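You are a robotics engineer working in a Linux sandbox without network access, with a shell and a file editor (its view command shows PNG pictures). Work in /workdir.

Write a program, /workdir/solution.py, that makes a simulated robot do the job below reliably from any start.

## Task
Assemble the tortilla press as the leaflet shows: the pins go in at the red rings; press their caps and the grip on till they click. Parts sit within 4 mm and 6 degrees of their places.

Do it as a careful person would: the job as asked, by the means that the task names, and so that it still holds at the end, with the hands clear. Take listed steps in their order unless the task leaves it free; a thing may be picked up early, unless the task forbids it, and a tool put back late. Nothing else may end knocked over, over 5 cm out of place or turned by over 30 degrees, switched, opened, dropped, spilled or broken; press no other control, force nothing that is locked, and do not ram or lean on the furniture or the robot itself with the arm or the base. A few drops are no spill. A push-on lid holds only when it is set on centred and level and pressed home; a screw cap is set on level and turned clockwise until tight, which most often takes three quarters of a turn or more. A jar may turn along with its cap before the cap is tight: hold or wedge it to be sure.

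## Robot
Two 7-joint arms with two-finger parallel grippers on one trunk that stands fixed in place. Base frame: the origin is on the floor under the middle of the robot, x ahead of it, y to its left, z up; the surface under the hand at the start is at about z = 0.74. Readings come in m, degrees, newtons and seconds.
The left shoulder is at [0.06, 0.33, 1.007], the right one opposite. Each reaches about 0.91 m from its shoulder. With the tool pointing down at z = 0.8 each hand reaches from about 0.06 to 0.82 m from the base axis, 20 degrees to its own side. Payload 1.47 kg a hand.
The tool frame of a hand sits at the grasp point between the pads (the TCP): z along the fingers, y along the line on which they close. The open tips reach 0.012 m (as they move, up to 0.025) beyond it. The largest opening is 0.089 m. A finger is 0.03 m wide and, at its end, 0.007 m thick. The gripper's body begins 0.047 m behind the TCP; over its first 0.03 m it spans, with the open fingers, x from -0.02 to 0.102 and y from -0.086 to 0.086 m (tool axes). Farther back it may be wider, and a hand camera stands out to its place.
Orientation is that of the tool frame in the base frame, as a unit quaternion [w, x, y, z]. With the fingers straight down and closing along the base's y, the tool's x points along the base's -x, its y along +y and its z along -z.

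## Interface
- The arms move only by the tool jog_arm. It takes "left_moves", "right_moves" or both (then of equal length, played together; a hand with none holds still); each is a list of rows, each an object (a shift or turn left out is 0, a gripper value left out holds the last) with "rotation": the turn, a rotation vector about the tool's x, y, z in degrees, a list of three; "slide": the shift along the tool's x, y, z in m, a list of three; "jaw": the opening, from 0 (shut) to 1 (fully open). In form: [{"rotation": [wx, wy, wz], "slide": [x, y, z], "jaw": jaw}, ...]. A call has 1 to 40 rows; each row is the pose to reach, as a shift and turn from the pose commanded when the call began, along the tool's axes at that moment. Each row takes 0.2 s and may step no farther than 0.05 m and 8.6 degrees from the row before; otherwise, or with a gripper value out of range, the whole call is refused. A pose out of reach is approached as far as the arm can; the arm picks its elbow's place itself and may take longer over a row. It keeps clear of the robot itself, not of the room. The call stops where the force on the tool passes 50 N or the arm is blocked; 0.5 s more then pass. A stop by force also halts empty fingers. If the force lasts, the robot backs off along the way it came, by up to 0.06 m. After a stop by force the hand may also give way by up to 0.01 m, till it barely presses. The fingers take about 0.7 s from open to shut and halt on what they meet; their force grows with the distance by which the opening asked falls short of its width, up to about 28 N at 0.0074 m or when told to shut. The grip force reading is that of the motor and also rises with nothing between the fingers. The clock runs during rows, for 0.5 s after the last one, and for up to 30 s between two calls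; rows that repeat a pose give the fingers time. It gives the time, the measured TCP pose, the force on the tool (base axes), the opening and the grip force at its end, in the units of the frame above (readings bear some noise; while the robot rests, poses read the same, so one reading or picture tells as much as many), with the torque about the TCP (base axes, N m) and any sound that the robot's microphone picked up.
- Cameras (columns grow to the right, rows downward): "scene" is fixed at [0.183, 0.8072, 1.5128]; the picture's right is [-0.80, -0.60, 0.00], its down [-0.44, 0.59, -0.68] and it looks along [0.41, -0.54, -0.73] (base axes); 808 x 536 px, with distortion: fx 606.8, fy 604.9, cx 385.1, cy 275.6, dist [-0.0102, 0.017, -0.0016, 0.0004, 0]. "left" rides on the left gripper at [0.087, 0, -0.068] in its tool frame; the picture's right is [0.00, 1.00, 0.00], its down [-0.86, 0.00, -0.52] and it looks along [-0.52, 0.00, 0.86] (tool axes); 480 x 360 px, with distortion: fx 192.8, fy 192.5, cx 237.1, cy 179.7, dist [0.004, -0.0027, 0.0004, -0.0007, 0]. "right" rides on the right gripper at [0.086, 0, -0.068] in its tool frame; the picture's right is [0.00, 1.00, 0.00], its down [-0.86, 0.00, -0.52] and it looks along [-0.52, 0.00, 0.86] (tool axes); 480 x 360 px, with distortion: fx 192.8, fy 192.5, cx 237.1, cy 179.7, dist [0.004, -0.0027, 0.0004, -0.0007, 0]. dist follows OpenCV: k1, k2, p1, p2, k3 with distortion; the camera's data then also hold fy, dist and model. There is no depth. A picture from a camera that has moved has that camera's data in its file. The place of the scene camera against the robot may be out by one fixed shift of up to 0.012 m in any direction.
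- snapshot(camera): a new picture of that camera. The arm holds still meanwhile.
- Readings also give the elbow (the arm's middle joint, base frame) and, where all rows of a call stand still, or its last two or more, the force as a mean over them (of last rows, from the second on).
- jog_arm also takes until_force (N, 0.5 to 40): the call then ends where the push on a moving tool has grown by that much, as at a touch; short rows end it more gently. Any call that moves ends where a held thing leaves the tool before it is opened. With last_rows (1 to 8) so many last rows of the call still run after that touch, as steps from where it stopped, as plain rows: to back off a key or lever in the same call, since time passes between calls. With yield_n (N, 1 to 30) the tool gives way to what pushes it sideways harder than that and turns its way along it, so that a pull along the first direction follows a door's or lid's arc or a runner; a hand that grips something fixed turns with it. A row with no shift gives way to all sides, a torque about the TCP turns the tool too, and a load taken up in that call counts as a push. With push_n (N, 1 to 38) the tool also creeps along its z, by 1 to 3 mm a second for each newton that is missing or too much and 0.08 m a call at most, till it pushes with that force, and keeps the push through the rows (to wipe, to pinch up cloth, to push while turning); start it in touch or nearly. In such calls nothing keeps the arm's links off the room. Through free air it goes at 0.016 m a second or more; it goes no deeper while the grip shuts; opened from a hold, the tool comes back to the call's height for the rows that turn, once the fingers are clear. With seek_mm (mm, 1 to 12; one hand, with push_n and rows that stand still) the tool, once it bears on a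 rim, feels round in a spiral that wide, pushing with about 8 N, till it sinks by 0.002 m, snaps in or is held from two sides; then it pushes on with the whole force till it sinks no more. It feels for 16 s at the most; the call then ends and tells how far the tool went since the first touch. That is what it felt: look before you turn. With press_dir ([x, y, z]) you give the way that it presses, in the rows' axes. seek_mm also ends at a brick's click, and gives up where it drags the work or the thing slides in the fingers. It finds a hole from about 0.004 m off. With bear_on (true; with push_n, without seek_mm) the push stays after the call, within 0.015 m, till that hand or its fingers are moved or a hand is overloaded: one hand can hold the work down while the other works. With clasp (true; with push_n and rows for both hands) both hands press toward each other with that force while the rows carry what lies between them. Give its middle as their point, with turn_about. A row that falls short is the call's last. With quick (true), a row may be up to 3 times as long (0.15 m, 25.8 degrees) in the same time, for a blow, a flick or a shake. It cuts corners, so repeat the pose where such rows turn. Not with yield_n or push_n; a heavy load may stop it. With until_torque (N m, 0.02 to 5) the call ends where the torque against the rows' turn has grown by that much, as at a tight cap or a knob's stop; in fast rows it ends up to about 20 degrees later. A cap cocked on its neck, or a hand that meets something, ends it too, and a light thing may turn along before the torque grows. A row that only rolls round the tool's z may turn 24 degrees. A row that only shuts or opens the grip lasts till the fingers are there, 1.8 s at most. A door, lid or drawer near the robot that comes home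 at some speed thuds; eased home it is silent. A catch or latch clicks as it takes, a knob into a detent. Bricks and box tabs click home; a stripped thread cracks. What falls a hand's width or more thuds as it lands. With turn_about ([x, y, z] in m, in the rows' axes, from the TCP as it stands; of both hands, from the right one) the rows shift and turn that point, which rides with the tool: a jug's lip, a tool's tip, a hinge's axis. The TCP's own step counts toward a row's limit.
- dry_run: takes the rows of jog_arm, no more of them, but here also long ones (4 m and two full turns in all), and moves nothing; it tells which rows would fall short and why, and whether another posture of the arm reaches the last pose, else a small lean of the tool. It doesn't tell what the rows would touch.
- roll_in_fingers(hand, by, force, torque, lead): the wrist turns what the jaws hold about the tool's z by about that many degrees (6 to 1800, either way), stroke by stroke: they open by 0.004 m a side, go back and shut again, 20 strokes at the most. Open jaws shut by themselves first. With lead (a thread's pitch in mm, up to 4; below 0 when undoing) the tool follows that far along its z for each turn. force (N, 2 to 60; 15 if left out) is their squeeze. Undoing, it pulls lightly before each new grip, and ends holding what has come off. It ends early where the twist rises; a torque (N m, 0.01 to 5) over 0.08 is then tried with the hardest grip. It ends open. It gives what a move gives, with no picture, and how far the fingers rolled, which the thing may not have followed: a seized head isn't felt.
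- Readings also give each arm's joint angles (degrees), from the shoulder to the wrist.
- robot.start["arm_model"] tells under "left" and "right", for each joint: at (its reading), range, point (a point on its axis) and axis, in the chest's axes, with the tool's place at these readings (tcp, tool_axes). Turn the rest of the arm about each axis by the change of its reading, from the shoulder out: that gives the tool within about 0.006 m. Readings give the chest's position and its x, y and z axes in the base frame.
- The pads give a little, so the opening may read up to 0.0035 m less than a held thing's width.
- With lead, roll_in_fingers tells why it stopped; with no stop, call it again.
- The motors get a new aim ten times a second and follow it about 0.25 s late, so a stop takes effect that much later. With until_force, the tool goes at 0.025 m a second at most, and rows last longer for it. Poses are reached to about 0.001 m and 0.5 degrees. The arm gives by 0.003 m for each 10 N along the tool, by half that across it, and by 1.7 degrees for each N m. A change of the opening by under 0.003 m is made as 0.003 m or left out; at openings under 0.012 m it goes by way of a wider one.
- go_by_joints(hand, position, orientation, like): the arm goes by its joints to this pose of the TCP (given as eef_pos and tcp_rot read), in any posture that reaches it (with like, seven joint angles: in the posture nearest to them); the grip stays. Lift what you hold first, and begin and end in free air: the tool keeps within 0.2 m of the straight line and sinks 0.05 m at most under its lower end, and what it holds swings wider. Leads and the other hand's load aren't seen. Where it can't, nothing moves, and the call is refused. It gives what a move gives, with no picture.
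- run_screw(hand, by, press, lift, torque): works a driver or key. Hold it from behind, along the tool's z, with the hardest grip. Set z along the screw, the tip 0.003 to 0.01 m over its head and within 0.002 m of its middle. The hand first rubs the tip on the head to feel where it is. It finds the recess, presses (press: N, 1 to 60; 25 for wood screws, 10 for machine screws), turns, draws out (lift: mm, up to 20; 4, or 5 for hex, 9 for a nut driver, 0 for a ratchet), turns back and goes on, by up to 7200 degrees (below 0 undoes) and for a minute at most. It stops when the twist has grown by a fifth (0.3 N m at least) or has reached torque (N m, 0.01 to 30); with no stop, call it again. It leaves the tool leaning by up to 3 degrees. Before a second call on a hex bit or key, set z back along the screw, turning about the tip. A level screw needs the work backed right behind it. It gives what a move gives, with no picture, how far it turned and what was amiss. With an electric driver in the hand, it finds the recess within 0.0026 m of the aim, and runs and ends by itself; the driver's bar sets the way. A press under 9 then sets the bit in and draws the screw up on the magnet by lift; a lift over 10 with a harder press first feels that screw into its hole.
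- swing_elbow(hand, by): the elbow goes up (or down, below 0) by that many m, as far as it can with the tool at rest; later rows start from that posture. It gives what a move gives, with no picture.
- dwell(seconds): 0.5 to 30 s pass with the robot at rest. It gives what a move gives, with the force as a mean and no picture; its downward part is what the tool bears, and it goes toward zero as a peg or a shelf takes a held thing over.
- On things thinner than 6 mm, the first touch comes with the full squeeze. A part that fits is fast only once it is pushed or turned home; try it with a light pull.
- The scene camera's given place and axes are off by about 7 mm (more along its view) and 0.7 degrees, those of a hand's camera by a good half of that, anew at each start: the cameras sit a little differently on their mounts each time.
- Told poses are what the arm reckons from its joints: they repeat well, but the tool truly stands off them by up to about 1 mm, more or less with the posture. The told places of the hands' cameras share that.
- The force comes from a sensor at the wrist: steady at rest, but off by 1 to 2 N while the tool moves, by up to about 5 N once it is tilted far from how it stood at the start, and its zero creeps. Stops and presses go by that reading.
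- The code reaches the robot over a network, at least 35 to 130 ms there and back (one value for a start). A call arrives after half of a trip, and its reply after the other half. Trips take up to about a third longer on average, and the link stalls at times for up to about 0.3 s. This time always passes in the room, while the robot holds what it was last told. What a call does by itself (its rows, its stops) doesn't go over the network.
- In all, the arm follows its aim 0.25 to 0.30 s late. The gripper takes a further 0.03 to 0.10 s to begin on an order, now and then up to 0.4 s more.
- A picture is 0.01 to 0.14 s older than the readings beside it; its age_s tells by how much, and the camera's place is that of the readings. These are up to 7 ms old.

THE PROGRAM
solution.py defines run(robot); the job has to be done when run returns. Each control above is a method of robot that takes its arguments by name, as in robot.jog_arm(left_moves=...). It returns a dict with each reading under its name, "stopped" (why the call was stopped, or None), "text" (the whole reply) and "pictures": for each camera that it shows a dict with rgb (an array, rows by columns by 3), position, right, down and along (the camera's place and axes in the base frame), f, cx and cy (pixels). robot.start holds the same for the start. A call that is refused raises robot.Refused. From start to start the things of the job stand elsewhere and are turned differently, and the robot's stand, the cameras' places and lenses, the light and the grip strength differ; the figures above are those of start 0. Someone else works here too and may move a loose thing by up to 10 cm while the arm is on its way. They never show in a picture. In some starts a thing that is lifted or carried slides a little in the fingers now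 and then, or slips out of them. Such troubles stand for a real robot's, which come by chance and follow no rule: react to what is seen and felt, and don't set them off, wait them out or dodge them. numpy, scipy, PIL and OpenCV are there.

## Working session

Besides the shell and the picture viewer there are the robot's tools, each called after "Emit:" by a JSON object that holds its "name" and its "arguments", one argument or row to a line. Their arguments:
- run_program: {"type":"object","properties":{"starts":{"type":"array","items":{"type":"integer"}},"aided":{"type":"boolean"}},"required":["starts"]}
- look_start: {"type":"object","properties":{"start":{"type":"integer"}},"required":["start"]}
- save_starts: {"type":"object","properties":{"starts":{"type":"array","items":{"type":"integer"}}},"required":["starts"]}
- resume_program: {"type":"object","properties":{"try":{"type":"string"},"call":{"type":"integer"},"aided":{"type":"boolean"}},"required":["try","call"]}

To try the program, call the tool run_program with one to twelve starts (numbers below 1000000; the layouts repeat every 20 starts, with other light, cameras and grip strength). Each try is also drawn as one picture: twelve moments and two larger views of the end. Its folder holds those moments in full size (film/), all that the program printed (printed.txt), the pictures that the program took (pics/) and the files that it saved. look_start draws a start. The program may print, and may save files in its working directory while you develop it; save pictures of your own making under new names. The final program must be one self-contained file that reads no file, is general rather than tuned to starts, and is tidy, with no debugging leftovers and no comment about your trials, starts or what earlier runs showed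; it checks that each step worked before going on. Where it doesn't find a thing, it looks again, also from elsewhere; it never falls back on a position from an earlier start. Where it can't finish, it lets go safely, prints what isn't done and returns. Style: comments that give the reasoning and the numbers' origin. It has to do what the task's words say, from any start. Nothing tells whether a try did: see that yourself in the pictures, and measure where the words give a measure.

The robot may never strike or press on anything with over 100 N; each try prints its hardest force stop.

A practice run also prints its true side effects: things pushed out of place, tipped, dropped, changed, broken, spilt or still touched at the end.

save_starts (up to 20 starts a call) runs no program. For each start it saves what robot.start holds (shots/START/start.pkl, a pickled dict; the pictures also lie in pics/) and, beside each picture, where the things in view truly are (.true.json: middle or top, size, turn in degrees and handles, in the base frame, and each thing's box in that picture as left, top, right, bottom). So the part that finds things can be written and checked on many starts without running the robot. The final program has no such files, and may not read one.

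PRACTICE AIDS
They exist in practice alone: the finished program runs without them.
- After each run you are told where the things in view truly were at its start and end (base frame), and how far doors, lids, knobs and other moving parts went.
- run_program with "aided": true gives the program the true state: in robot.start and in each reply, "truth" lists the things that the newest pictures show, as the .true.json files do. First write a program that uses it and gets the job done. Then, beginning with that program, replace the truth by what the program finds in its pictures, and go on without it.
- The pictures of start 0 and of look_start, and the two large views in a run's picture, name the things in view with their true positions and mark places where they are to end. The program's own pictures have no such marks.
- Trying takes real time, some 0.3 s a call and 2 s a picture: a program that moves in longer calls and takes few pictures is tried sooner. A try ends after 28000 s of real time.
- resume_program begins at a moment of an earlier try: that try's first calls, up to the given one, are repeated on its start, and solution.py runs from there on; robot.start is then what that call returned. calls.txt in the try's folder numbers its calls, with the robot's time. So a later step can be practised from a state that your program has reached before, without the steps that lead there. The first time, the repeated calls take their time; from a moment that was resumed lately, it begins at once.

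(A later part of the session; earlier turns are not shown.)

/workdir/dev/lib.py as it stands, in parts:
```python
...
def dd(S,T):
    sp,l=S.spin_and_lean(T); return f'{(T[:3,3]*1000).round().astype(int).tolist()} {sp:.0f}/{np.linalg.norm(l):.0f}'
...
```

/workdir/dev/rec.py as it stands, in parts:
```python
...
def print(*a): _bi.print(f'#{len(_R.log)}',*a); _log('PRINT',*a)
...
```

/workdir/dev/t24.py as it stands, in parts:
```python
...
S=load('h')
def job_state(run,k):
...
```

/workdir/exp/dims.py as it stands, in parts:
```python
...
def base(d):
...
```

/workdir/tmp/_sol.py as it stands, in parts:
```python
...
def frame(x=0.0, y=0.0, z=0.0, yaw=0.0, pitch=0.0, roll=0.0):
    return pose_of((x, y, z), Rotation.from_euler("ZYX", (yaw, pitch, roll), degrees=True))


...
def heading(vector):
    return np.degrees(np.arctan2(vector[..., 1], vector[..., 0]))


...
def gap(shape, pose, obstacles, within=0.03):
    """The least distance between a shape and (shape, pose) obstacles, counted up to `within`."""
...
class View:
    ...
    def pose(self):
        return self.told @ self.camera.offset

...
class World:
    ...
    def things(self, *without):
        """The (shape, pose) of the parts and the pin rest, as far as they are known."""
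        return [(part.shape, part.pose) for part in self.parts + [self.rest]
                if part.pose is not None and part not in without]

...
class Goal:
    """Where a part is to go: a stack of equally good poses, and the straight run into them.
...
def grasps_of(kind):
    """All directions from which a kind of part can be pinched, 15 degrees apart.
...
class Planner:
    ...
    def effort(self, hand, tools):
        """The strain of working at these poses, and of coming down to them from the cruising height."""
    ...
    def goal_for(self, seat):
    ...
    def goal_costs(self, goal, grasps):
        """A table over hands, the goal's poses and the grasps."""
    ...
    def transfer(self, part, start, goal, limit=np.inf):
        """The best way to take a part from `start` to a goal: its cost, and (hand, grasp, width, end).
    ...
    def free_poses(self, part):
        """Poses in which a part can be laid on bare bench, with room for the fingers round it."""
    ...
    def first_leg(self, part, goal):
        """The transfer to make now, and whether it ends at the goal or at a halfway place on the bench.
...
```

```bash
cd /workdir && cat src/h_job.py
```

```text
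# --------------------------------------------------------------------------------------------- job

ATTEMPTS = 8  # for each step
SLIDE = 6.0  # enough for a pin's cone to centre itself, and too little to slide the base and lid
HARDEST_PUSH = 36.0  # push fits take up to 30 N
# Where a part is blocked although it looks lined up, it is tried this far to each side.
NUDGES = np.array([(0, 0), (1.5, 0), (-1.5, 0), (0, 1.5), (0, -1.5)]) * MM


def leaflet_steps(world):
    """The seats of the parts, in the order in which the leaflet has them filled."""
    base, lever = world.base, world.lever
    lever_home = frame(0, (LEVER_BORE[0] - LEVER_HOLE[0]) * MM, (LEVER_BORE[1] - LEVER_HOLE[1]) * MM)
    # The grip is aimed 1 mm high: the lever can rise to meet it, but not sink.
    grip_home = frame(0, (LEVER_HALF + GRIP_HALF) * MM, (LEVER_HOLE[1] + 1) * MM, yaw=-90)

    def hinge(name, pin, cap, bore):
        # The pin's head ends against the post with the red ring; the cap goes on its far end.
        home = frame((POST_OUTER + HEAD_HALF) * MM, bore[0] * MM, bore[1] * MM, yaw=180)
        cap_home = home @ frame((PIN_END - CAP_DEPTH + CAP_HALF) * MM, yaw=180)
        faces = (cap, cap_home @ frame(cap.shape.low[0]), 9), (pin, home @ frame(-HEAD_HALF * MM), 10.5)
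        ring, post = (Part("landmark", kind) for kind in landmark_kinds(bore))
        # The tip meets the first post 99 mm short of home, the part between the posts at 75 mm
        # and the second post at 38 mm; it halts just past each. The cap meets the tip at 13 mm.
        return [Seat(f"{name} pin", pin, base, home, (122, 88, 64, 28, 0), 34, ring, faces[1:]),
                Seat(f"{name} pin's cap", cap, base, cap_home, (24, 0), 6, post, faces)]

    faces = ((world.grip, lever_home @ grip_home @ frame(-GRIP_HALF * MM), 8.5),
             (lever, lever_home @ frame(0, -LEVER_HALF * MM, LEVER_HOLE[1] * MM, yaw=90), 13))
    # The lid and the lever first halt just over the tall posts. The grip meets its peg at 29 mm.
    return [Seat("lid", world.lid, base, frame(z=LID_SEAT * MM), (92, 48, -1)),
            *hinge("lid's", world.pins[0], world.caps[0], LID_BORE),
            Seat("lever", lever, base, lever_home, (46, 6, -1)),
            *hinge("lever's", world.pins[1], world.caps[1], LEVER_BORE),
            Seat("grip", world.grip, lever, grip_home, (42, 0), 8, lever, faces)]


class Assembly(Handler):
    """Works through the leaflet's steps, and checks each one."""

    def __init__(self, robot):
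        super().__init__(robot)
        self.seats = leaflet_steps(self.world)
        self.base_lost = False

    def seat_of(self, part):
        return next(seat for seat in self.seats if seat.part is part)

    def measure_base(self, view):
        """Measure the base as this arm sees it: a little tilt takes up the error of the arm's told pose."""
        world, base = self.world, self.world.base
        level = frame(*base.pose[:2, 3], BENCH, heading(base.pose[:, 0]))
        firm = spread(level, view.tool, (1.2,) * 3, (0.3,) * 3)
        fit, pose = world.refit(base, level, [view], firm, on_level(level))
        if fit > FAIR:
            world.put(base, pose)
        elif not world.search(base, [view]):
            self.base_lost = True
            raise Setback("the base is not where it was")

    def measure_seated(self, seat, view, unsure=False):
        """Measure a part that was left in its seat. Returns whether it is to be seen there."""
        guess = seat.target(max(0, seat.misfit()[0]) * seat.axial)
        if seat.axial:
            firm, loose = (spread(guess, guess, (along, 1, 1), (20, 0.7, 0.7)) for along in (2.5, 14))
        else:
            hinge = guess @ frame(y=(LID_HOLE if seat.part is self.world.lid else LEVER_HOLE)[0] * MM)
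            firm = spread(guess, hinge, (2, 2, 0.5), (0.3, 0.2, 2.5))
            loose = spread(guess, guess, (6, 6, 6), (4, 4, 4))
        fit, pose = self.world.refit(seat.part, guess, [view], firm, loose if unsure else firm)
        if fit > FAIR:
            self.world.put(seat.part, pose)
        return fit > FAIR

    def station_base(self, seat):
        """Slide the base by one of its posts, if the arms could hardly do the remaining steps where it is."""
        base, remaining = self.world.base, [s for s in self.seats if s.axial and not s.checked]
        plan = self.planner.better_station(remaining, 1.6 if seat.tries < 3 else 0.8)
        if plan:
            hand, grasp, width, end = plan
            self.pick(base, hand, grasp, width)
            self.feel(hand, [end @ base.grasp], 20)
            self.let_go(hand, width)
            self.measure_base(self.inspect(base))

    def watch(self, seat):
        """Put the free hand where it sees the press, and the lid or lever from the side; returns its view."""
        part, base = seat.part, self.world.base
        points = [carry(thing.pose, thing.shape.corners) for thing in (base, seat.anchor if seat.axial else part)]
        rays = [base.pose[:3, :3] @ (x, y, -1.3) for x in (-1, 1) for y in (-0.7, 0, 0.7)] + [-UP] * seat.axial
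        return self.observe(np.vstack(points) + 3 * MM * UP, 0.28, rays, [seat.target() @ part.grasp])

    def sight(self, seat, view):
        """Measure the press in the watching hand's view, and the held part too if it is a big one."""
        self.measure_base(view)
        if seat.anchor is not self.world.base:
            self.measure_seated(self.seat_of(seat.anchor), view)
        if not seat.axial:
            self.check_hold(seat.part, view)
        _, off, angle = seat.misfit()
        if off > 0.015 or angle > 20:
            raise Setback(f"the {seat.name} is far off its line")

    def line_up(self, seat):
        """Look along a held part at its seat. Returns by how much this arm sees the seat elsewhere.

        With both in one picture, the errors of the arms' told poses drop out.
        """
        part, landmark, expected = seat.part, seat.landmark, seat.anchor.pose
        view = self.look(part.hand)
        self.check_hold(part, view)
        height = 1.5 if seat.anchor is self.world.base else 0.2  # the lever's outline tells little of its height
        errors = spread(expected, expected @ seat.home, (0.7, 2.5, height), (0.2,) * 3)
        others = self.world.things(seat.anchor)
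        pose = fit_pose(landmark, expected, errors, [view], others)
        point = carry(seat.target(seat.stops[0]), part.shape.high * (1, 0, 0))
        seen = agreement(landmark, pose, [view], others) > FAIR
        return seen * (carry(pose @ inv(expected), point) - point)

    def advance(self, seat, offset, stop, force):
        """Bring a held part onto its line, `offset` aside, and along it to a stop. Returns how far it got."""
        part = seat.part
        poses = [shifted(seat.target(short), offset) @ part.grasp for short in (seat.misfit()[0], stop)]
        self.feel(part.hand, poses, force, pace=0.003)
        return seat.misfit()[0]

    def draw_back(self, seat, short):
        """Draw a held part straight back, until it is that far short of home."""
        hand = seat.part.hand
        self.feel(hand, [shifted(self.arms.tool[hand], (seat.misfit()[0] - short) * seat.way)], 20)

    def nudges(self, seat):
        axes = (seat.anchor.pose @ seat.home)[:3, :3].T
        return iter(NUDGES @ axes[[2, 1] if seat.axial else [0, 1]])

    def guide(self, seat):
        """Move a held part home from stop to stop; where it is blocked, back off and try a little aside."""
        hand, nudges = seat.part.hand, self.nudges(seat)
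        nudge, offset = next(nudges), np.zeros(3)
        for _ in range(15):
            short = seat.misfit()[0]
            if seat.axial and short > seat.stops[0] - 5 * MM:
                offset = self.line_up(seat)
            stop = next((stop for stop in seat.stops if stop < short - 6 * MM), seat.stops[-1])
            short = self.advance(seat, offset + nudge, stop, SLIDE if seat.axial else TOUCH)
            # A pin that is through both posts binds only because the hand holds it so stiffly.
            if short < seat.nearly and stop == seat.stops[-1]:
                return
            # The look also tells whether the part has only pushed the base ahead of it.
            self.sight(seat, self.look(OTHER[hand]))
            short = seat.misfit()[0]
            if short > max(stop + 3 * MM, seat.nearly):
                nudge = next(nudges, None)
                if nudge is None:
                    break
                outside = seat.axial and short > seat.stops[1] + 5 * MM
                self.draw_back(seat, seat.stops[0] if outside else short + 5 * MM)
        raise Setback(f"the {seat.name} does not go in")

    def prop(self, seat, hand, tool, way):
        """Bring a hand's shut fingertips along `way` up to a face. Returns the force reading in free air."""
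        self.travel(hand, shifted(tool, -seat.lead_in * way), 0, [shifted(tool, 0.005 * way)])
        zero = self.arms.force[hand]
        self.feel(hand, [tool], TOUCH if seat.snaps else SLIDE, pace=0.004)
        self.busy.add(hand)
        return zero

    def squeeze(self, seat, hand, homes, zeros):
        """Press a push fit between the hands, `hand` in front. Returns False if it is blocked at its mouth.

        `homes` are the hands' poses once it is home, and `zeros` their force readings in free air.
        Each arm yields like a spring of about 1.1 N/mm, so both lean in, the one that pushes less
        first: that way the press stays where it is.
        """
        arms, ways = self.arms, {hand: seat.way, OTHER[hand]: -seat.way}
        aims = {side: arms.tool[side][:3, 3] for side in SIDE}
        arms.clicked = blocked = False
        try:
            for _ in range(30):
                push = {side: (zeros[side] - arms.force[side]) @ ways[side] for side in SIDE}
                short = sum((homes[side] - arms.tool[side])[:3, 3] @ ways[side] for side in SIDE)
                # The part meets its peg 11 to 13 mm past the first stop; 6 mm farther it is surely on.
                blocked = min(push.values()) > 8 and short > seat.stops[0] - 18 * MM
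                # Hands that close in too far have missed, or the part slides in the fingers.
                if arms.clicked or blocked or max(push.values()) > HARDEST_PUSH or short < -8 * MM:
                    break
                shifts = {side: 3 * MM * (push[side] < push[OTHER[side]] + 3.5) * ways[side] for side in SIDE}
                aims = {side: aims[side] + shifts[side] for side in SIDE}
                arms.shift_both(shifts)
                self.track()
        finally:
            leaning = {side: (aims[side] - arms.tool[side][:3, 3]) @ ways[side] for side in SIDE}
            arms.shift_both({side: -(leaning[side] + MM) * ways[side] for side in SIDE})
        seat.clicked = arms.clicked
        self.track()
        return not blocked

    def press(self, seat):
        """Push a held cap or the grip on, against the other hand, until it clicks."""
        part, hand, other = seat.part, seat.part.hand, OTHER[seat.part.hand]
        offset, props = self.line_up(seat), self.planner.props(seat, seat.faces[1])
        costs = self.planner.prop_costs(other, props, seat.target() @ part.grasp)
        if not np.isfinite(costs.min()):
            self.arms.failed[hand].append(seat.target() @ part.grasp)
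            raise Setback(f"the {other} hand cannot back the {seat.name}")
        tool = props[0][costs.argmin()]
        zeros = {other: self.prop(seat, other, tool, -seat.way), hand: self.arms.force[hand]}
        for nudge in self.nudges(seat):
            self.advance(seat, offset + nudge, 0, TOUCH)
            if self.squeeze(seat, hand, {hand: seat.target() @ part.grasp, other: tool}, zeros):
                return
            self.draw_back(seat, seat.stops[0])
            offset = self.line_up(seat)
        part.front_known = False  # it may be the wrong way round
        raise Setback(f"the {seat.name} does not go on")

    def finish(self, seat):
        """Push a part that is nearly home the rest of the way with shut fingertips, a push fit from both ends."""
        props = [self.planner.props(seat, face) for face in seat.faces]
        costs = self.planner.tip_costs(*props)
        if not np.isfinite(costs.min()):
            self.world.mounted.remove(seat.part)
            raise Setback("the fingertips cannot get at it")
        side, *choices = np.unravel_index(costs.argmin(), costs.shape)
        hand = list(SIDE)[side]
        ways = {hand: seat.way, OTHER[hand]: -seat.way}
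        homes = {side: poses[k] for side, (poses, _), k in zip(ways, props, choices)}
        zeros = {side: self.prop(seat, side, homes[side], ways[side]) for side in reversed(homes)}
        if seat.snaps:
            self.squeeze(seat, hand, homes, zeros)
        self.world.put(seat.part, seat.target((homes[hand] - self.arms.tool[hand])[:3, 3] @ seat.way))
        for side in homes:
            self.stand_off(side, ways[side])

    def stand_off(self, hand, way):
        self.feel(hand, [shifted(self.arms.tool[hand], -0.02 * way)], BUMP)
        self.busy.discard(hand)

    def mount(self, seat):
        part = seat.part
        end = self.fetch(part, self.planner.goal_for(seat))
        hand = part.hand
        short, off, _ = seat.misfit()
        if off > 0.005 or short > seat.stops[0]:
            hover = shifted(end, -seat.stops[0] * seat.way)
            self.travel(hand, hover @ part.grasp, onward=[end @ part.grasp])
        self.busy = {hand}
        self.sight(seat, self.watch(seat))
        if seat.snaps:
            self.press(seat)
        else:
            self.guide(seat)
        self.world.mounted.append(part)
        self.let_go(hand, part.width)
        if seat.snaps:
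            self.stand_off(OTHER[hand], -seat.way)
        self.busy = set()

    def examine(self, seat):
        """Look from up to three sides whether a part is home or nearly; if not, it counts as loose again."""
        part, seen = seat.part, False
        for ray in ((0, 0, -1), (0.6, 0.6, -1), (-0.6, -0.6, -1)):
            view = self.inspect(part, self.world.base.pose[:3, :3] @ ray)
            self.measure_base(view)
            for earlier in self.seats[:self.seats.index(seat)]:
                if not earlier.axial:
                    self.measure_seated(earlier, view)
            seen |= self.measure_seated(seat, view, unsure=not seat.clicked)
            if part.kind.nose and self.world.front_signs(part, view)[3] < -PLAIN:
                part.front_known, seen = False, True
                break
            short, off, angle = seat.misfit()
            if seat.clicked or (seen and short < seat.nearly and off < 0.003 and angle < 4):
                return
        self.world.mounted.remove(part)
        part.pose, part.fallen = part.pose if seen else None, not seen
        raise Setback("it is not in its place")

    def recover(self, seat):
        """After a setback, draw both hands back from the press; a held part stays held."""
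        self.busy = set()
        for hand in SIDE:
            tool = self.arms.tool[hand]
            if hand == seat.part.hand:
                short, off, _ = seat.misfit()
                if off < 0.015 and short < seat.stops[0]:
                    self.draw_back(seat, seat.stops[0])
            elif self.held(hand):
                self.let_go(hand, self.held(hand).width)
            elif self.clearance(hand, tool, self.arms.opening[hand]) < 0.008:
                self.feel(hand, [tool @ HOVER], 20)

    def start_afresh(self, seat):
        """What fails again may have a hidden cause: drop the grasp, look at everything, and check the step before."""
        if seat.part.hand:
            self.put_aside(seat.part)
        self.world.take_stock(self.sweep())
        earlier = self.seats[self.seats.index(seat) - 1]
        if seat.part in self.world.pins and seat.part not in self.world.mounted and not self.base_lost:
            earlier.checked = False
            self.examine(earlier)
            # The pin's cone finds a hole from 2.7 mm off at the most.
            if abs((inv(earlier.target()) @ earlier.part.pose)[1, 3]) > 1.5 * MM:
                self.world.mounted.remove(earlier.part)
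                raise Setback(f"the {earlier.name} has to be set right first")
            earlier.checked = True

    def attempt(self, seat):
        world = self.world
        seat.tries += 1
        if seat.tries > 1:
            self.recover(seat)
        if seat.tries in (1, ATTEMPTS - 2):
            self.arms.failed = {hand: [] for hand in SIDE}
        if seat.tries % 3 == 0:
            self.start_afresh(seat)
        elif seat.tries == 1 and any(part.pose is None for part in world.parts):
            world.take_stock(self.sweep())  # a part that has not been found is an unknown obstacle
        if self.base_lost or world.base.pose is None:
            self.locate(world.base)
            self.base_lost = False
        if seat.part not in world.mounted:
            if not seat.part.hand:
                self.station_base(seat)
            self.mount(seat)
        self.examine(seat)
        if not seat.done:
            self.finish(seat)
            self.examine(seat)
        if not seat.done:
            raise Setback("it is not quite home")
        seat.checked = True

    def assemble(self):
        """Work on the first step that is not done, for as long as it has tries left. Returns whether all are."""
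        while not all(seat.checked for seat in self.seats):
            seat = next(seat for seat in self.seats if not seat.checked)
            if seat.tries >= ATTEMPTS:
                with contextlib.suppress(Setback, self.robot.Refused):
                    self.recover(seat)
                return False
            try:
                self.attempt(seat)
            except (Setback, self.robot.Refused) as setback:
                print(f"{seat.name}: {setback}")
        return True

    def skew(self):
        """Look how far the lid, the lever or the grip lies beside the base's centre line, at the worst."""
        world, view = self.world, self.inspect(self.world.lever)
        self.measure_base(view)
        parts = [part for part in (world.lid, world.lever, world.grip) if self.measure_seated(self.seat_of(part), view)]
        return max((abs((inv(world.base.pose) @ part.pose)[0, 3]) for part in parts), default=np.inf)

    def centre(self):
        """Shut the jaws on the lever and, 8 mm deep, on the lid's rib under it, which is just as wide."""
        world, width = self.world, self.world.lever.kind.pinches[0].width
        height = (LID_SEAT + RIB_TOP - 8) * MM
        grasps = np.array([frame(0, y * MM, height, roll=lean) @ tool_at((0, 0, tip_reach(width)), spin)
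                           for y in (25, 10, 40) for lean in range(-20, 21, 10) for spin in (90, -90)])
        costs = np.array([self.planner.effort(hand, world.base.pose @ grasps) for hand in SIDE])

        def room(side, k):
            gaps = [gap(hand_shape(width + 20 * MM), world.base.pose @ grasps[k] @ back, world.obstacles(), 0.006)
                    for back in (np.eye(4), HOVER)]
            return tightness(min(gaps)), (list(SIDE)[side], grasps[k])

        choice = cheapest(costs, room)[1]
        if choice is None:
            raise Setback("the fingers cannot get at the lever")
        hand, grasp = choice
        self.travel(hand, world.base.pose @ grasp @ HOVER, width + 20 * MM, [world.base.pose @ grasp])
        self.measure_base(self.look(hand))
        self.creep(hand, [world.base.pose @ grasp @ HOVER, world.base.pose @ grasp])
        self.arms.set_jaw(hand, 0)
        self.let_go(hand, width + 5 * MM)

    def straighten(self):
        """The lid and the lever have play on their pins. Centre them if need be; returns whether they are."""
        skew = np.inf
        for number in range(3):
            try:
                skew = self.skew()
                if skew < 2 * MM or number == 2:
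                    break
                self.centre()
            except (Setback, self.robot.Refused) as setback:
                print(f"straightening: {setback}")
        return skew < 4 * MM

    def leave(self):
        """Put down what is still held, and take both hands clear."""
        self.busy = set()
        for hand in SIDE:
            part = self.held(hand)
            if part:
                with contextlib.suppress(Setback, self.robot.Refused):
                    self.put_aside(part)
            if self.held(hand):
                with contextlib.suppress(Setback, self.robot.Refused):
                    self.feel(hand, [shifted(self.arms.tool[hand], -0.3 * UP)], TOUCH)
                    self.let_go(hand, part.width)
        for hand in (*SIDE, *SIDE):  # one arm may at first be in the other's way
            with contextlib.suppress(Setback, self.robot.Refused):
                self.park(hand)


def run(robot):
    job = Assembly(robot)
    straight = False
    try:
        job.survey()
        straight = job.assemble() and job.straighten()
    except (Setback, robot.Refused) as setback:
        print(setback)
    job.leave()
    left = [seat.name for seat in job.seats if not seat.checked] or ["centring the lid and the lever"]
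    print("The press is assembled." if straight else "Not done: " + ", ".join(left))
```

```bash
cd /workdir && cat dev/rec.py dev/x_drop.py dev/t24.py dev/lib.py dev/ed.py dev/t22.py
```

```text
# ---- development recorder (not part of the final program)
import pickle as _pk, time as _tm, traceback as _tb, zlib as _zl, builtins as _bi
_F=None
def _log(*a): _F.write(' '.join(map(str,a))+'\n'); _F.flush()
def print(*a): _bi.print(f'#{len(_R.log)}',*a); _log('PRINT',*a)
def _d(T):
    sp,l=spin_and_lean(T); return f'{(T[:3,3]*1000).round(1).tolist()} {sp:.0f}/{norm(l):.0f}'
class _Rec:
    def __init__(s,robot): s.r=robot; s.start=robot.start; s.Refused=robot.Refused; s.log=[]; s.fits=[]; s.n=0
    def __getattr__(s,name):
        def call(**k):
            try: r=getattr(s.r,name)(**k)
            except s.Refused as e: s.log.append((name,k,'REFUSED '+str(e))); print('   REFUSED',name,e); raise
            s.log.append((name,k,r)); n=len(s.log)
            if name=='dry_run':
                if 'every row is in reach' not in r['text']: _log('  #',n,'dry',r['text'][-300:].replace('\n',' '))
            elif name=='snapshot': _log('  #',n,'snap',k['camera'])
            else:
                extra=[l for l in r['text'].split('\n') if l and not l.startswith(('time_s','left_','right_','chest','left joints','right joints'))]
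                hs=[h for h in SIDE if h+'_moves' in k or k.get('hand')==h]; o=''
                for h in hs:
                    w,x,y,z=r[h+'_tcp_rot']; T=pose_of(r[h+'_eef_pos'],Rotation.from_quat([x,y,z,w]))
                    o+=f" {h[0].upper()} {_d(T)} w{r[h+'_width']*1000:.1f} F{r.get(h+'_mean force',r[h+'_force'])}"+(f" el{np.round(r[h+'_elbow'],2).tolist()}" if 'until_force' not in k and len(hs)==1 else '')
                _log('  #',n,f"t{r.get('time_s'):.0f}",name.replace('jog_arm','jog'),k.get('until_force',''),o,' | '.join(extra)[:230])
            return r
        return call
def _hook(cls,name,after=None,before=None):
    f=getattr(cls,name)
    def g(self,*a,**k):
        if before: before(self,*a,**k)
        r=f(self,*a,**k)
        if after: after(self,r,*a,**k)
        return r
    setattr(cls,name,g)
def _view(self,r,*a,**k): r.n=len(_R.log)
_hook(Handler,'view_of',_view)
def _fit(self,r,part,guesses,views,*a,**k):
    if r[1] is None: return
    _R.fits.append((len(_R.log),[v.n for v in views],[v.camera.offset for v in views],part.name,r[0],r[1],guesses[0]))
    if len(views)<5:
        d=untwist(inv(guesses[0])@r[1]); _log(f'      fit {part.name} {r[0]:.2f}',(d[:3]*1000).round(1).tolist(),np.degrees(d[3:]).round(1).tolist())
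_hook(World,'best_fit',_fit)
def _save(self,seat):
    w=self.world
    st=dict(call=len(_R.log),step=self.seats.index(seat),parts=[(p.pose,p.front_known) for p in w.parts+[w.rest]],mounted=[w.parts.index(p) for p in w.mounted],
            cams={h:(c.offset,c.wood) for h,c in self.cameras.items()},room=[(sh.solids,T) for sh,T in w.room],inland=(w.inland*1000).clip(0,255).astype(np.uint8),bare=(w.bare*1000).clip(0,255).astype(np.uint8))
    _pk.dump(st,open(f"state{st['step']}.pkl",'wb'))
def _state(self,tag):
    _log(tag,' '.join(f"{p.name}{(p.pose[:3,3]*1000).round().astype(int).tolist()}/{heading(p.pose[:,0]):.0f}" if p.pose is not None else p.name+'?' for p in self.world.parts))
_hook(Handler,'survey',lambda self,r:_state(self,'SURVEY'))
_hook(Assembly,'attempt',lambda self,r,seat:_log('DONE',seat.name,np.round(np.multiply(seat.misfit(),(1000,1000,1)),1)),lambda self,seat:(_log('STEP',seat.name),_save(self,seat)) if not seat.tries else None)
_hook(Planner,'first_leg',lambda self,r,part,goal:_log(' PLAN',part.name,r[0][0],_d(part.pose@r[0][1]),'->',_d(r[0][3]@r[0][1]),'final' if r[1] else 'stage'))
_hook(Assembly,'sight',lambda self,r,seat,v:_log('    sight',np.round(np.multiply(seat.misfit(),(1000,1000,1)),1).tolist()))
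_hook(Assembly,'line_up',lambda self,r,seat:_log('    line_up',np.round(r*1000,1).tolist()))
_hook(Assembly,'advance',lambda self,r,*a:_log('    short',round(r*1000,1)))
for _n in ('guide','press','finish','examine'): _hook(Assembly,_n,None,lambda self,seat,*a,_n=_n:_log(' '+_n.upper(),np.round(np.multiply(seat.misfit(),(1000,1000,1)),1).tolist()))
for _n in ('locate','find_front','pick','lay_down'): _hook(Handler,_n,None,lambda self,part,*a,_n=_n:_log(' '+_n.upper(),part.name))
_hook(World,'front_signs',lambda self,r,*a:_log('      signs',round(r[0],2),round(r[3],2)))
_hook(World,'take_stock',None,lambda self,v:_log(' STOCK'))
_run=run
def run(robot):
    global _R,_F
    _F=open('log.txt','w'); _R=_Rec(robot); t=_tm.time()
    try: (_experiment if '_experiment' in globals() else _run)(_R)
    except Exception: print(_tb.format_exc())
    finally:
        print('calls',len(_R.log),'real',round(_tm.time()-t),'cpu',round(_tm.process_time()))
        open('rec.pkl','wb').write(_zl.compress(_pk.dumps((dict(robot.start),_R.log)),1))
        _pk.dump(_R.fits,open('fits.pkl','wb'))
_hook(Assembly,'skew',lambda self,r:_log('  SKEW',round(r*1000,1),[round(float((inv(self.world.base.pose)@p.pose)[0,3])*1000,1) for p in (self.world.lid,self.world.lever,self.world.grip)]))
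_hook(Assembly,'straighten',None,lambda self:_log('STEP straighten'))
def _e(T): return f"{(T[:3,3]*1000).round(1).tolist()} ypr {Rotation.from_matrix(T[:3,:3]).as_euler('ZYX',degrees=True).round().tolist()}"
_hook(World,'fit_fallen',lambda self,r,p,v:_log('  FALLEN after',_e(p.pose),round(agreement(p,p.pose,v,self.things(p)),2)),lambda self,p,v:_log('  FALLEN before',_e(p.pose),round(agreement(p,p.pose,v,self.things(p)),2)))
_pick=Handler.pick
def _dropping(self,part,hand,grasp,width):
    _pick(self,part,hand,grasp,width)
    if not hasattr(self,'_rng'): self._rng=np.random.default_rng(int(self.robot.start['pictures']['left']['rgb'].sum())%2**31); self._dropped=set()
    if part is self.world.base or id(part) in self._dropped: return
    self._dropped.add(id(part)); r=self._rng
    if r.random()<(0.7 if part is self.world.lid else 0.1): return
    tool=self.arms.tool[hand]; top=self.aloft(hand,tool)
    if r.random()<0.6: self.creep(hand,[between(tool,top,r.uniform(0.25,1))]); how='lift'
    else:
        s=r.uniform(0.2,1); to=self.seat_of(part).target()[:3,3]; how=f'carry {s:.2f}'
        goal=shifted(top,s*(to-part.pose[:3,3])*(1,1,0))@frame(yaw=r.uniform(-30,30)*s)
        try: self.travel(hand,goal)
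        except Setback: pass
    print('DROP',part.name,how,(part.pose[:3,3]*1000).round().tolist())
    self.arms.set_jaw(hand,width+0.02); self.arms.set_jaw(hand,0); self.track()
Handler.pick=_dropping
# goal costs of the pins over recorded states
import os; os.environ['OMP_NUM_THREADS']=os.environ['OPENBLAS_NUM_THREADS']='1'
import sys; sys.path.insert(0,'dev')
from lib import *
S=load('h')
def job_state(run,k):
    st=pickle.load(open(f'runs/{run}/state{k}.pkl','rb')); cache=f'tmp/sv_{run}.pkl'
    s=pickle.load(open(cache,'rb'))[0] if os.path.exists(cache) else rec('runs/'+run)[0]
    class R: start=s
    job=S.Assembly(R); w=job.world
    for p,(T,f) in zip(w.parts+[w.rest],st['parts']): p.pose,p.front_known=T,f
    w.mounted=[w.parts[i] for i in st['mounted']]
    for h,(o,wd) in st['cams'].items(): job.cameras[h].offset,job.cameras[h].wood=o,wd
    w.room=[(S.Shape(s,spacing=0.02 if i==2 else 1),T) for i,(s,T) in enumerate(st['room'])]; w.inland,w.bare=st['inland']/1000,st['bare']/1000
    return job
if __name__=='__main__':
  for run in sorted(os.path.basename(d) for a in sys.argv[1:] for d in glob.glob(f'runs/{a}*')):
    job=job_state(run,1); P=job.planner; w=job.world; o=f'{run[-7:]} base {(w.base.pose[:2,3]*1000).round()} {S.heading(w.base.pose[:,0]):.0f}'
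    for k in (1,4):
        seat=job.seats[k]; g=P.goal_for(seat); c=P.goal_costs(g,S.grasps_of(seat.part.kind)[0]); o+=f' | pin{k} L{c[0].min():.1f} R{c[1].min():.1f}'
        if k==1: cost,plan=P.transfer(seat.part,seat.part.pose,g); o+=f' direct {cost:.1f} {plan and plan[0]}'
    print(o,'| press',[round(float(P.press_effort(w.base.pose,[s])),1) for s in job.seats if s.snaps],flush=True)
import sys,glob,pickle,json,os,time
ns={}
def load(upto='z'):
    src=''.join(open(f).read() for f in sorted(glob.glob('/workdir/src/*.py')) if os.path.basename(f)[0]<=upto)
    open('/workdir/tmp/_sol.py','w').write(src); sys.path.insert(0,'/workdir/tmp')
    import _sol; return _sol
def truth(i):
    th={}
    for c in('scene','left','right'):
        for t in json.load(open(f'/workdir/shots/{i%20}/pics/000_{c}.true.json'))['things']: th[t['name'],tuple(t['centre'])]=t
    return list(th.values())
import numpy as np, cv2
def overlay(S,view,things,scale=3,extra=()):
    im=cv2.resize(np.clip(view.image,0,255).astype(np.uint8)[...,::-1],None,fx=scale,fy=scale,interpolation=cv2.INTER_CUBIC)
    for k,(sh,T) in enumerate(things):
        i=S.visible_edges(view,sh,T,[t for j,t in enumerate(things) if j!=k])
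        for u in view.pixels(S.carry(T,sh.points[i])): cv2.circle(im,tuple(((u+.5)*scale-.5).round().astype(int)),1,(255,255,0),-1)
    for sh,T in extra:
        for u in view.pixels(S.carry(T,sh.points)): cv2.circle(im,tuple(((u+.5)*scale-.5).round().astype(int)),1,(255,0,255),-1)
    return im
NAMES={'base':'press base','lid':'press lid','lever':'press lever','grip':'lever grip','pin':'hinge pin','cap':'end cap','pin rest':'pin rest'}
CENTRE={'lid':(0,.02,0),'lever':(0,.014,0),'pin':(.05,0,0)}; YAW={'pin':180,'cap':-99,'grip':-90}
def true_pose(S,name,t):
    z={'pin':.7603,'cap':.7505,'grip':.7525}.get(name,.74)
    return S.frame(*t['centre'][:2],z,t['yaw']+YAW.get(name,0))@S.frame(*-np.array(CENTRE.get(name,(0,0,0))))
def errors(S,w,i):
    out=[]
    for p in w.parts+[w.rest]:
        if p.pose is None: out.append(f'{p.name}:MISSING'); continue
        T=min((true_pose(S,p.name,t) for t in truth(i) if t['name']==NAMES[p.name]),key=lambda T:np.linalg.norm(T[:3,3]-p.pose[:3,3]))
        d=np.linalg.norm(T[:3,3]-p.pose[:3,3])*1000; a=S.wrap(S.heading(p.pose[:,0])-S.heading(T[:,0]))
        if p.name in('cap','grip','pin rest'): a=(a+90)%180-90
        out.append(f'{p.name[-4:]}:{d:.1f}/{a:.0f}'+('!!' if d>5 or abs(a)>(8 if p.name!='cap' else 99) else ''))
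    return ' '.join(out)
import zlib
def rec(path): return pickle.loads(zlib.decompress(open(path+'/rec.pkl','rb').read()))
class _Stop(BaseException): pass
class Fake:
    """Replays a run's replies; after `upto` calls it stops, or (free) pretends that moves succeed."""
    class Refused(Exception): pass
    def __init__(s,start,log,upto): s.start,s.log,s.upto,s.n=start,log,upto,0
    def __getattr__(s,name):
        def call(**k):
            if s.n>=s.upto or s.log[s.n][0]!=name: raise _Stop(name)
            s.n+=1; r=s.log[s.n-1][2]
            if isinstance(r,str): raise s.Refused(r)
            return r
        return call
def job_at(S,run,upto):
    """The state of a run after so many calls, as a job of the present code."""
    cache=f'/workdir/tmp/job_{run}_{upto}.pkl'; start,log=rec('/workdir/runs/'+run)
    if not os.path.exists(cache):
        src=open(f'/workdir/runs/{run}/solution.py').read().split('# ---- development recorder')[0]; ns={'print':lambda *a:None}; exec(src,ns)
        jobs=[]; init=ns['Assembly'].__init__
        def keep(self,robot): jobs.append(self); init(self,robot)
        ns['Assembly'].__init__=keep; f=Fake(start,log,upto)
        try: ns['run'](f)
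        except _Stop: pass
        j=jobs[0]; w=j.world; assert f.n==upto,f.n
        pickle.dump(dict(parts=[{k:v for k,v in vars(p).items() if k not in('kind','shape')} for p in w.parts+[w.rest]],mounted=[w.parts.index(p) for p in w.mounted],cams={h:(c.offset,c.wood) for h,c in j.cameras.items()},
             room=[(sh.solids,T) for sh,T in w.room],inland=w.inland,bare=w.bare,arms={k:v for k,v in vars(j.arms).items() if k!='robot'},busy=j.busy),open(cache,'wb'))
    st=pickle.load(open(cache,'rb')); job=S.Assembly(Fake(start,log,0)); w=job.world
    for p,d in zip(w.parts+[w.rest],st['parts']): vars(p).update(d)
    w.mounted=[w.parts[k] for k in st['mounted']]; vars(job.arms).update(st['arms']); job.busy=st['busy']
    for h,(o,wd) in st['cams'].items(): job.cameras[h].offset,job.cameras[h].wood=o,wd
    w.room=[(S.Shape(s,spacing=0.02 if k==2 else 1),T) for k,(s,T) in enumerate(st['room'])]; w.inland,w.bare=st['inland'],st['bare']; job.log=log
    return job
def view_at(S,job,n):
    name,k,r=job.log[n-1]; c=k['camera']; last=[x[2] for x in job.log[:n] if x[0] in('jog_arm','go_by_joints','swing_elbow') and not isinstance(x[2],str)][-1]; o=S.OTHER[c]
    w,x,y,z=last[o+'_tcp_rot']; return S.View(r['pictures'][c],job.cameras[c],last[c+'_width'],(S.hand_shape(last[o+'_width']),S.pose_of(last[o+'_eef_pos'],S.Rotation.from_quat([x,y,z,w]))))
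def dd(S,T):
    sp,l=S.spin_and_lean(T); return f'{(T[:3,3]*1000).round().astype(int).tolist()} {sp:.0f}/{np.linalg.norm(l):.0f}'
def tp(S,s,o): w,x,y,z=s[o+'_tcp_rot']; return S.pose_of(s[o+'_eef_pos'],S.Rotation.from_quat([x,y,z,w]))
def surveyed(S,run):
    """The survey of a recorded run, redone by the present code."""
    cache=f'/workdir/tmp/sv_{run}.pkl'
    if not os.path.exists(cache):
        s,log=rec('/workdir/runs/'+run); shots=[]; last=s
        for n,k,rr in log:
            if n in('jog_arm','go_by_joints') and not isinstance(rr,str): last=rr
            if n=='snapshot' and len(shots)<6: shots.append((k['camera'],rr['pictures'][k['camera']],tp(S,last,S.OTHER[k['camera']])))
        pickle.dump((s,shots),open(cache,'wb'))
    s,shots=pickle.load(open(cache,'rb'))
    class R: start=s
    job=S.Assembly(R); views=[S.View(p,job.cameras[c],.089,(S.hand_shape(.089),T)) for c,p,T in shots]
    job.sweep=lambda:views; job.locate=lambda p:None; job.survey(); return job,views
def cached(S,run):
    """(job with the cached survey result, views)"""
    s,shots=pickle.load(open(f'/workdir/tmp/sv_{run}.pkl','rb')); res=pickle.load(open(f'/workdir/tmp/svres_{run}.pkl','rb'))
    class R: start=s
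    job=S.Assembly(R); w=job.world
    for h in S.SIDE: job.cameras[h].offset,job.cameras[h].wood=res['cams'][h]
    for p,T in zip(w.parts+[w.rest],res['poses']): p.pose=T
    return job,[S.View(p,job.cameras[c],.089,(S.hand_shape(.089),T)) for c,p,T in shots]
def true_way(S,p,i):
    T=min((true_pose(S,p.name,t) for t in truth(i) if t['name']==NAMES[p.name]),key=lambda T:np.linalg.norm(T[:3,3]-p.pose[:3,3]))
    return p.pose@S.frame(yaw=90*round(S.heading((np.linalg.inv(p.pose)@T)[:,0])/90))
RUNS=lambda:sorted(os.path.basename(f)[6:-4] for f in glob.glob('/workdir/tmp/svres_*.pkl'))
def shots_after(run,tag):
    """Call numbers of the snapshots that follow a log line starting with tag, up to the next capital tag."""
    out=[]; on=False
    for l in open(f'/workdir/runs/{run}/log.txt'):
        if l.strip().startswith(tag): on=True
        elif l.strip()[:3].isupper() and l.strip()[0].isalpha(): on=False
        elif on and ' snap ' in l: out.append(int(l.split()[1]))
    return out
def view_in(S,run,n,_c={}):
    if _c.get('run')!=run: _c.update(run=run,log=rec('/workdir/runs/'+run)[1],st=pickle.load(open(f'/workdir/runs/{run}/state0.pkl','rb')),fits=pickle.load(open(f'/workdir/runs/{run}/fits.pkl','rb')))
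    log=_c['log']; c=log[n-1][1]['camera']; cam=S.Camera(); cam.offset,cam.wood=_c['st']['cams'][c]
    last=[x[2] for x in log[:n] if x[0] in('jog_arm','go_by_joints','swing_elbow') and not isinstance(x[2],str)][-1]; o=S.OTHER[c]
    return S.View(log[n-1][2]['pictures'][c],cam,last[c+'_width'],(S.hand_shape(last[o+'_width']),tp(S,last,o))),[f for f in _c['fits'] if f[0]==n]
def edit(p,*pairs):
    s=open(p).read()
    for a,b in pairs:
        if isinstance(a,tuple):
            assert s.count(a[0])==1,(p,s.count(a[0]),a[0]); i=s.index(a[0]); j=s.index(a[1],i) if a[1] else len(s); s=s[:i]+b+s[j:]
        else:
            assert s.count(a)==1,(p,s.count(a),a); s=s.replace(a,b)
    open(p,'w').write(s)
import sys,glob,re
for d in sorted(glob.glob('runs/%s*'%sys.argv[1])):
    out=[]; 
    for l in open(d+'/log.txt'):
        s=l.strip()
        if s.startswith('STEP'): out.append('\n   '+s[5:].replace("'s",'').replace(' ','')[:11].ljust(11))
        elif s.startswith('line_up'): v=eval(s[8:]); out.append('(%.1f,%.1f)'%(np_h(v),v[2]) if 0 else '(%.1f,%.1f,%.1f)'%tuple(v))
        elif s.startswith('short'): out.append(s[6:])
        elif s.startswith(('PRESS','GUIDE','FINISH','LOCATE','STOCK','LAY')): out.append(s[:3])
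        elif s.startswith('EXAMINE'): out.append('E')
        elif s.startswith('DONE'): out.append(re.sub(' +',' ',s[s.index('['):]))
        elif s.startswith('PRINT') and ':' in s: out.append('!'+s.split(':')[1][:22]+'!')
    txt=' '.join(out).split('\n')
    print(d[-7:]+'\n'+'\n'.join(t for t in txt if re.search(sys.argv[2],t)))
```

```bash
cd /workdir && for r in 62 63 54 57 58; do echo == $r; grep -n -E "PRINT|FALLEN|STEP" runs/013_start$r/log.txt | tail -22 | cut -c1-170; done
```

```text
== 62
119:PRINT DROP pin lift [549.0, -141.0, 847.0]
122:PRINT lid's pin: the pin slipped out of the fingers
159:  FALLEN before [551.6, -171.0, 751.0] ypr [86.0, 3.0, 0.0] 0.08
160:  FALLEN after [551.8, -159.2, 755.1] ypr [85.0, -6.0, -25.0] 0.4
182:PRINT lid's pin: the pin has moved
235:PRINT lid's pin: the pin has moved
248:PRINT lid's pin: the pin has moved
271:PRINT lid's pin: the pin has moved
363:STEP lid's pin's cap
399:PRINT DROP cap lift [703.0, -78.0, 868.0]
402:PRINT lid's pin's cap: the cap slipped out of the fingers
421:  FALLEN before [650.2, -67.8, 750.8] ypr [170.0, -90.0, -104.0] 0.73
422:  FALLEN after [650.4, -68.0, 750.9] ypr [172.0, -89.0, -104.0] 0.8
431:PRINT lid's pin's cap: there is no way to take the cap
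450:PRINT lid's pin's cap: there is no way to take the cap
451:PRINT lid's pin's cap: there is no way to take the cap
452:PRINT lid's pin's cap: there is no way to take the cap
472:PRINT lid's pin's cap: there is no way to take the cap
473:PRINT lid's pin's cap: there is no way to take the cap
474:PRINT lid's pin's cap: there is no way to take the cap
478:PRINT Not done: lid's pin's cap, lever, lever's pin, lever's pin's cap, grip
479:PRINT calls 346 real 1146 cpu 173
== 63
20:STEP lid
69:STEP lid's pin
81:PRINT DROP pin lift [477.0, -238.0, 808.0]
84:PRINT lid's pin: the pin slipped out of the fingers
104:  FALLEN before [476.2, -241.9, 760.3] ypr [92.0, 0.0, -0.0] 0.54
105:  FALLEN after [476.3, -241.3, 760.4] ypr [92.0, 3.0, -1.0] 0.58
158:STEP lid's pin's cap
189:PRINT DROP cap carry 0.30 [723.0, -108.0, 885.0]
192:PRINT lid's pin's cap: the cap slipped out of the fingers
210:  FALLEN before [711.0, -75.0, 750.8] ypr [173.0, -90.0, -116.0] 0.62
211:  FALLEN after [710.9, -75.2, 751.4] ypr [-131.0, -89.0, -171.0] 0.68
220:PRINT lid's pin's cap: there is no way to take the cap
240:PRINT lid's pin's cap: there is no way to take the cap
241:PRINT lid's pin's cap: there is no way to take the cap
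242:PRINT lid's pin's cap: there is no way to take the cap
262:PRINT lid's pin's cap: there is no way to take the cap
263:PRINT lid's pin's cap: there is no way to take the cap
264:PRINT lid's pin's cap: there is no way to take the cap
268:PRINT Not done: lid's pin's cap, lever, lever's pin, lever's pin's cap, grip
269:PRINT calls 226 real 753 cpu 107
== 54
19:STEP lid
39:PRINT lid: the lid slipped out of the fingers
57:  FALLEN before [574.8, 446.4, 739.9] ypr [-95.0, 0.0, -0.0] 0.62
58:  FALLEN after [575.0, 446.5, 740.6] ypr [-95.0, 0.0, -0.0] 0.67
106:STEP lid's pin
135:PRINT DROP pin carry 0.92 [503.0, 208.0, 887.0]
138:PRINT lid's pin: the pin slipped out of the fingers
177:  FALLEN before [511.5, 292.9, 750.9] ypr [67.0, 3.0, 0.0] 0.53
178:  FALLEN after [511.5, 293.0, 751.4] ypr [67.0, 5.0, 0.0] 0.58
179:PRINT lid's pin: there is no way to take the pin
206:PRINT lid's pin: there is no way to take the pin
207:PRINT lid's pin: there is no way to take the pin
208:PRINT lid's pin: there is no way to take the pin
235:PRINT lid's pin: there is no way to take the pin
236:PRINT lid's pin: there is no way to take the pin
237:PRINT lid's pin: there is no way to take the pin
240:PRINT Not done: lid's pin, lid's pin's cap, lever, lever's pin, lever's pin's cap, grip
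241:PRINT calls 181 real 594 cpu 90
== 57
96:PRINT lid's pin: the pin slipped out of the fingers
117:  FALLEN before [544.4, -204.9, 751.0] ypr [-108.0, 3.0, 0.0] 0.58
118:  FALLEN after [544.4, -204.9, 751.0] ypr [-108.0, 3.0, 0.0] 0.58
185:STEP lid's pin's cap
223:PRINT DROP cap carry 0.74 [670.0, -168.0, 886.0]
226:PRINT lid's pin's cap: the cap slipped out of the fingers
244:  FALLEN before [599.2, -78.6, 750.4] ypr [121.0, 0.0, -0.0] 0.51
245:  FALLEN after [598.9, -78.1, 750.0] ypr [120.0, 6.0, 1.0] 0.59
321:STEP lever
340:PRINT DROP lever lift [620.0, 16.0, 799.0]
343:PRINT lever: the lever slipped out of the fingers
360:  FALLEN before [617.3, 48.6, 739.7] ypr [-91.0, -0.0, 0.0] 0.7
361:  FALLEN after [617.1, 48.5, 740.0] ypr [-91.0, -1.0, 0.0] 0.76
369:PRINT lever: there is no way to take the lever
387:PRINT lever: there is no way to take the lever
388:PRINT lever: there is no way to take the lever
389:PRINT lever: there is no way to take the lever
407:PRINT lever: there is no way to take the lever
408:PRINT lever: there is no way to take the lever
409:PRINT lever: there is no way to take the lever
413:PRINT Not done: lever, lever's pin, lever's pin's cap, grip
414:PRINT calls 343 real 1128 cpu 71
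== 58
342:PRINT lever: the lever slipped out of the fingers
368:  FALLEN before [605.1, 37.1, 740.0] ypr [-101.0, -0.0, -0.0] 0.11
369:  FALLEN after [603.7, 34.9, 746.8] ypr [-100.0, 9.0, -1.0] 0.34
401:  FALLEN before [601.0, 37.3, 740.0] ypr [-100.0, 0.0, 0.0] 0.28
402:  FALLEN after [602.9, 32.4, 748.1] ypr [-100.0, -15.0, -2.0] 0.36
403:PRINT lever: the lever is not where it was
451:  FALLEN before [604.6, 39.3, 748.1] ypr [-100.0, -15.0, -2.0] 0.12
452:  FALLEN after [602.8, 29.6, 743.5] ypr [-101.0, -16.0, 0.0] 0.3
453:PRINT lever: the lever is not where it was
491:  FALLEN before [605.2, 31.0, 740.0] ypr [-100.0, 0.0, -0.0] 0.21
492:  FALLEN after [603.0, 29.7, 743.6] ypr [-100.0, -16.0, 0.0] 0.37
493:PRINT lever: the lever is not where it was
531:  FALLEN before [605.2, 31.2, 740.0] ypr [-100.0, -0.0, -0.0] 0.21
532:  FALLEN after [603.2, 29.5, 744.0] ypr [-100.0, -16.0, 0.0] 0.38
533:PRINT lever: the lever is not where it was
600:PRINT lever: the lever is not to be found
657:  FALLEN before [605.6, 36.7, 740.0] ypr [79.0, 0.0, 0.0] 0.13
658:  FALLEN after [603.5, 34.9, 746.4] ypr [80.0, 6.0, -0.0] 0.29
674:PRINT lever: there is no way to take the lever
675:PRINT lever: there is no way to take the lever
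679:PRINT Not done: lever, lever's pin, lever's pin's cap, grip
680:PRINT calls 511 real 1372 cpu 97
```

```bash
cd /workdir && cat > dev/t30.py <<'E'
import sys; sys.path.insert(0,'dev')
from t24 import *
def dbg(run,k,pose):
    job=job_state(run,k); P=job.planner; w=job.world; seat=job.seats[k]; part=seat.part
    part.pose=pose; part.front_known=True
    print(run,'base',(w.base.pose[:2,3]*1000).round(),round(S.heading(w.base.pose[:,0])),'part in press frame',(np.linalg.inv(w.base.pose)@pose)[:3,3].round(3), 'gap',S.gap(part.shape,pose,w.things(part)))
    goal=P.goal_for(seat); typ,opts=S.grasps_of(part.kind)
    taking=np.array([P.effort(h,pose@typ) for h in S.SIDE]); gc=P.goal_costs(goal,typ).min(1)
    print(' taking finite',np.isfinite(taking).sum(1),'min',taking.min(1),'goal',np.isfinite(gc).sum(1),'both',np.isfinite(taking+gc).sum(1),(taking+gc).min(1))
    t=time.time(); print(' direct',P.transfer(part,pose,goal)[0],time.time()-t)
    st=P.free_poses(part); print(' free',len(st))
    t=time.time(); c,plan=P.transfer(part,pose,S.Goal(st,0.03*S.UP)); print(' aside',c,plan and (plan[0],dd(S,pose@plan[1]),dd(S,plan[3]@plan[1])),time.time()-t)
    t=time.time()
    try: r=P.first_leg(part,goal); print(' leg',r[0][0],dd(S,pose@r[0][1]),dd(S,r[0][3]@r[0][1]),r[1],time.time()-t)
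    except S.Setback as e: print(' ',e,time.time()-t)
    return job
F=lambda x,y,z,a,b,c:S.frame(x/1e3,y/1e3,z/1e3,a,b,c)
if __name__=='__main__':
    dbg('013_start62',2,F(650.4,-68,750.9,172,-89,-104))
    dbg('013_start63',2,F(710.9,-75.2,751.4,-131,-89,-171))
    dbg('013_start54',1,F(511.5,293,751.4,67,5,0))
    dbg('013_start57',3,F(617.1,48.5,740,-91,-1,0))
E
python dev/t30.py
```

```text
013_start62 base [601. 154.] -96 part in press frame [0.216 0.072 0.01 ] gap 0.00011874921350910582
 taking finite [24 34] min [0.11831878 0.04607132] goal [120   0] both [0 0] [inf inf]
 direct inf 0.11943674087524414
 free 1902
 aside inf None 2.3999929428100586
  there is no way to take the cap 7.254528045654297
013_start63 base [584.  74.] -91 part in press frame [0.146 0.13  0.011] gap 0.014446766726435885
 taking finite [11 30] min [0.27138656 0.05312252] goal [112   0] both [0 0] [inf inf]
 direct inf 0.1994764804840088
 free 2280
 aside inf None 4.588671445846558
  there is no way to take the cap 10.041858911514282
013_start54 base [615. 180.] 84 part in press frame [0.102 0.114 0.011] gap 0.008510378526742496
 taking finite [16  6] min [0.00493827 0.3230765 ] goal [10  2] both [5 0] [0.06307761        inf]
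 direct inf 0.09192156791687012
 free 783
 aside inf None 17.85486149787903
  there is no way to take the pin 3.1750969886779785
013_start57 base [623. 173.] -85 part in press frame [ 0.124 -0.017 -0.   ] gap 0.002143425659382761
 taking finite [8 8] min [0.04463744 0.04948094] goal [10  6] both [8 6] [0.06123492 0.39979236]
 direct inf 0.14576029777526855
 free 362
 aside inf None 9.650901317596436
  there is no way to take the lever 1.8309907913208008
```

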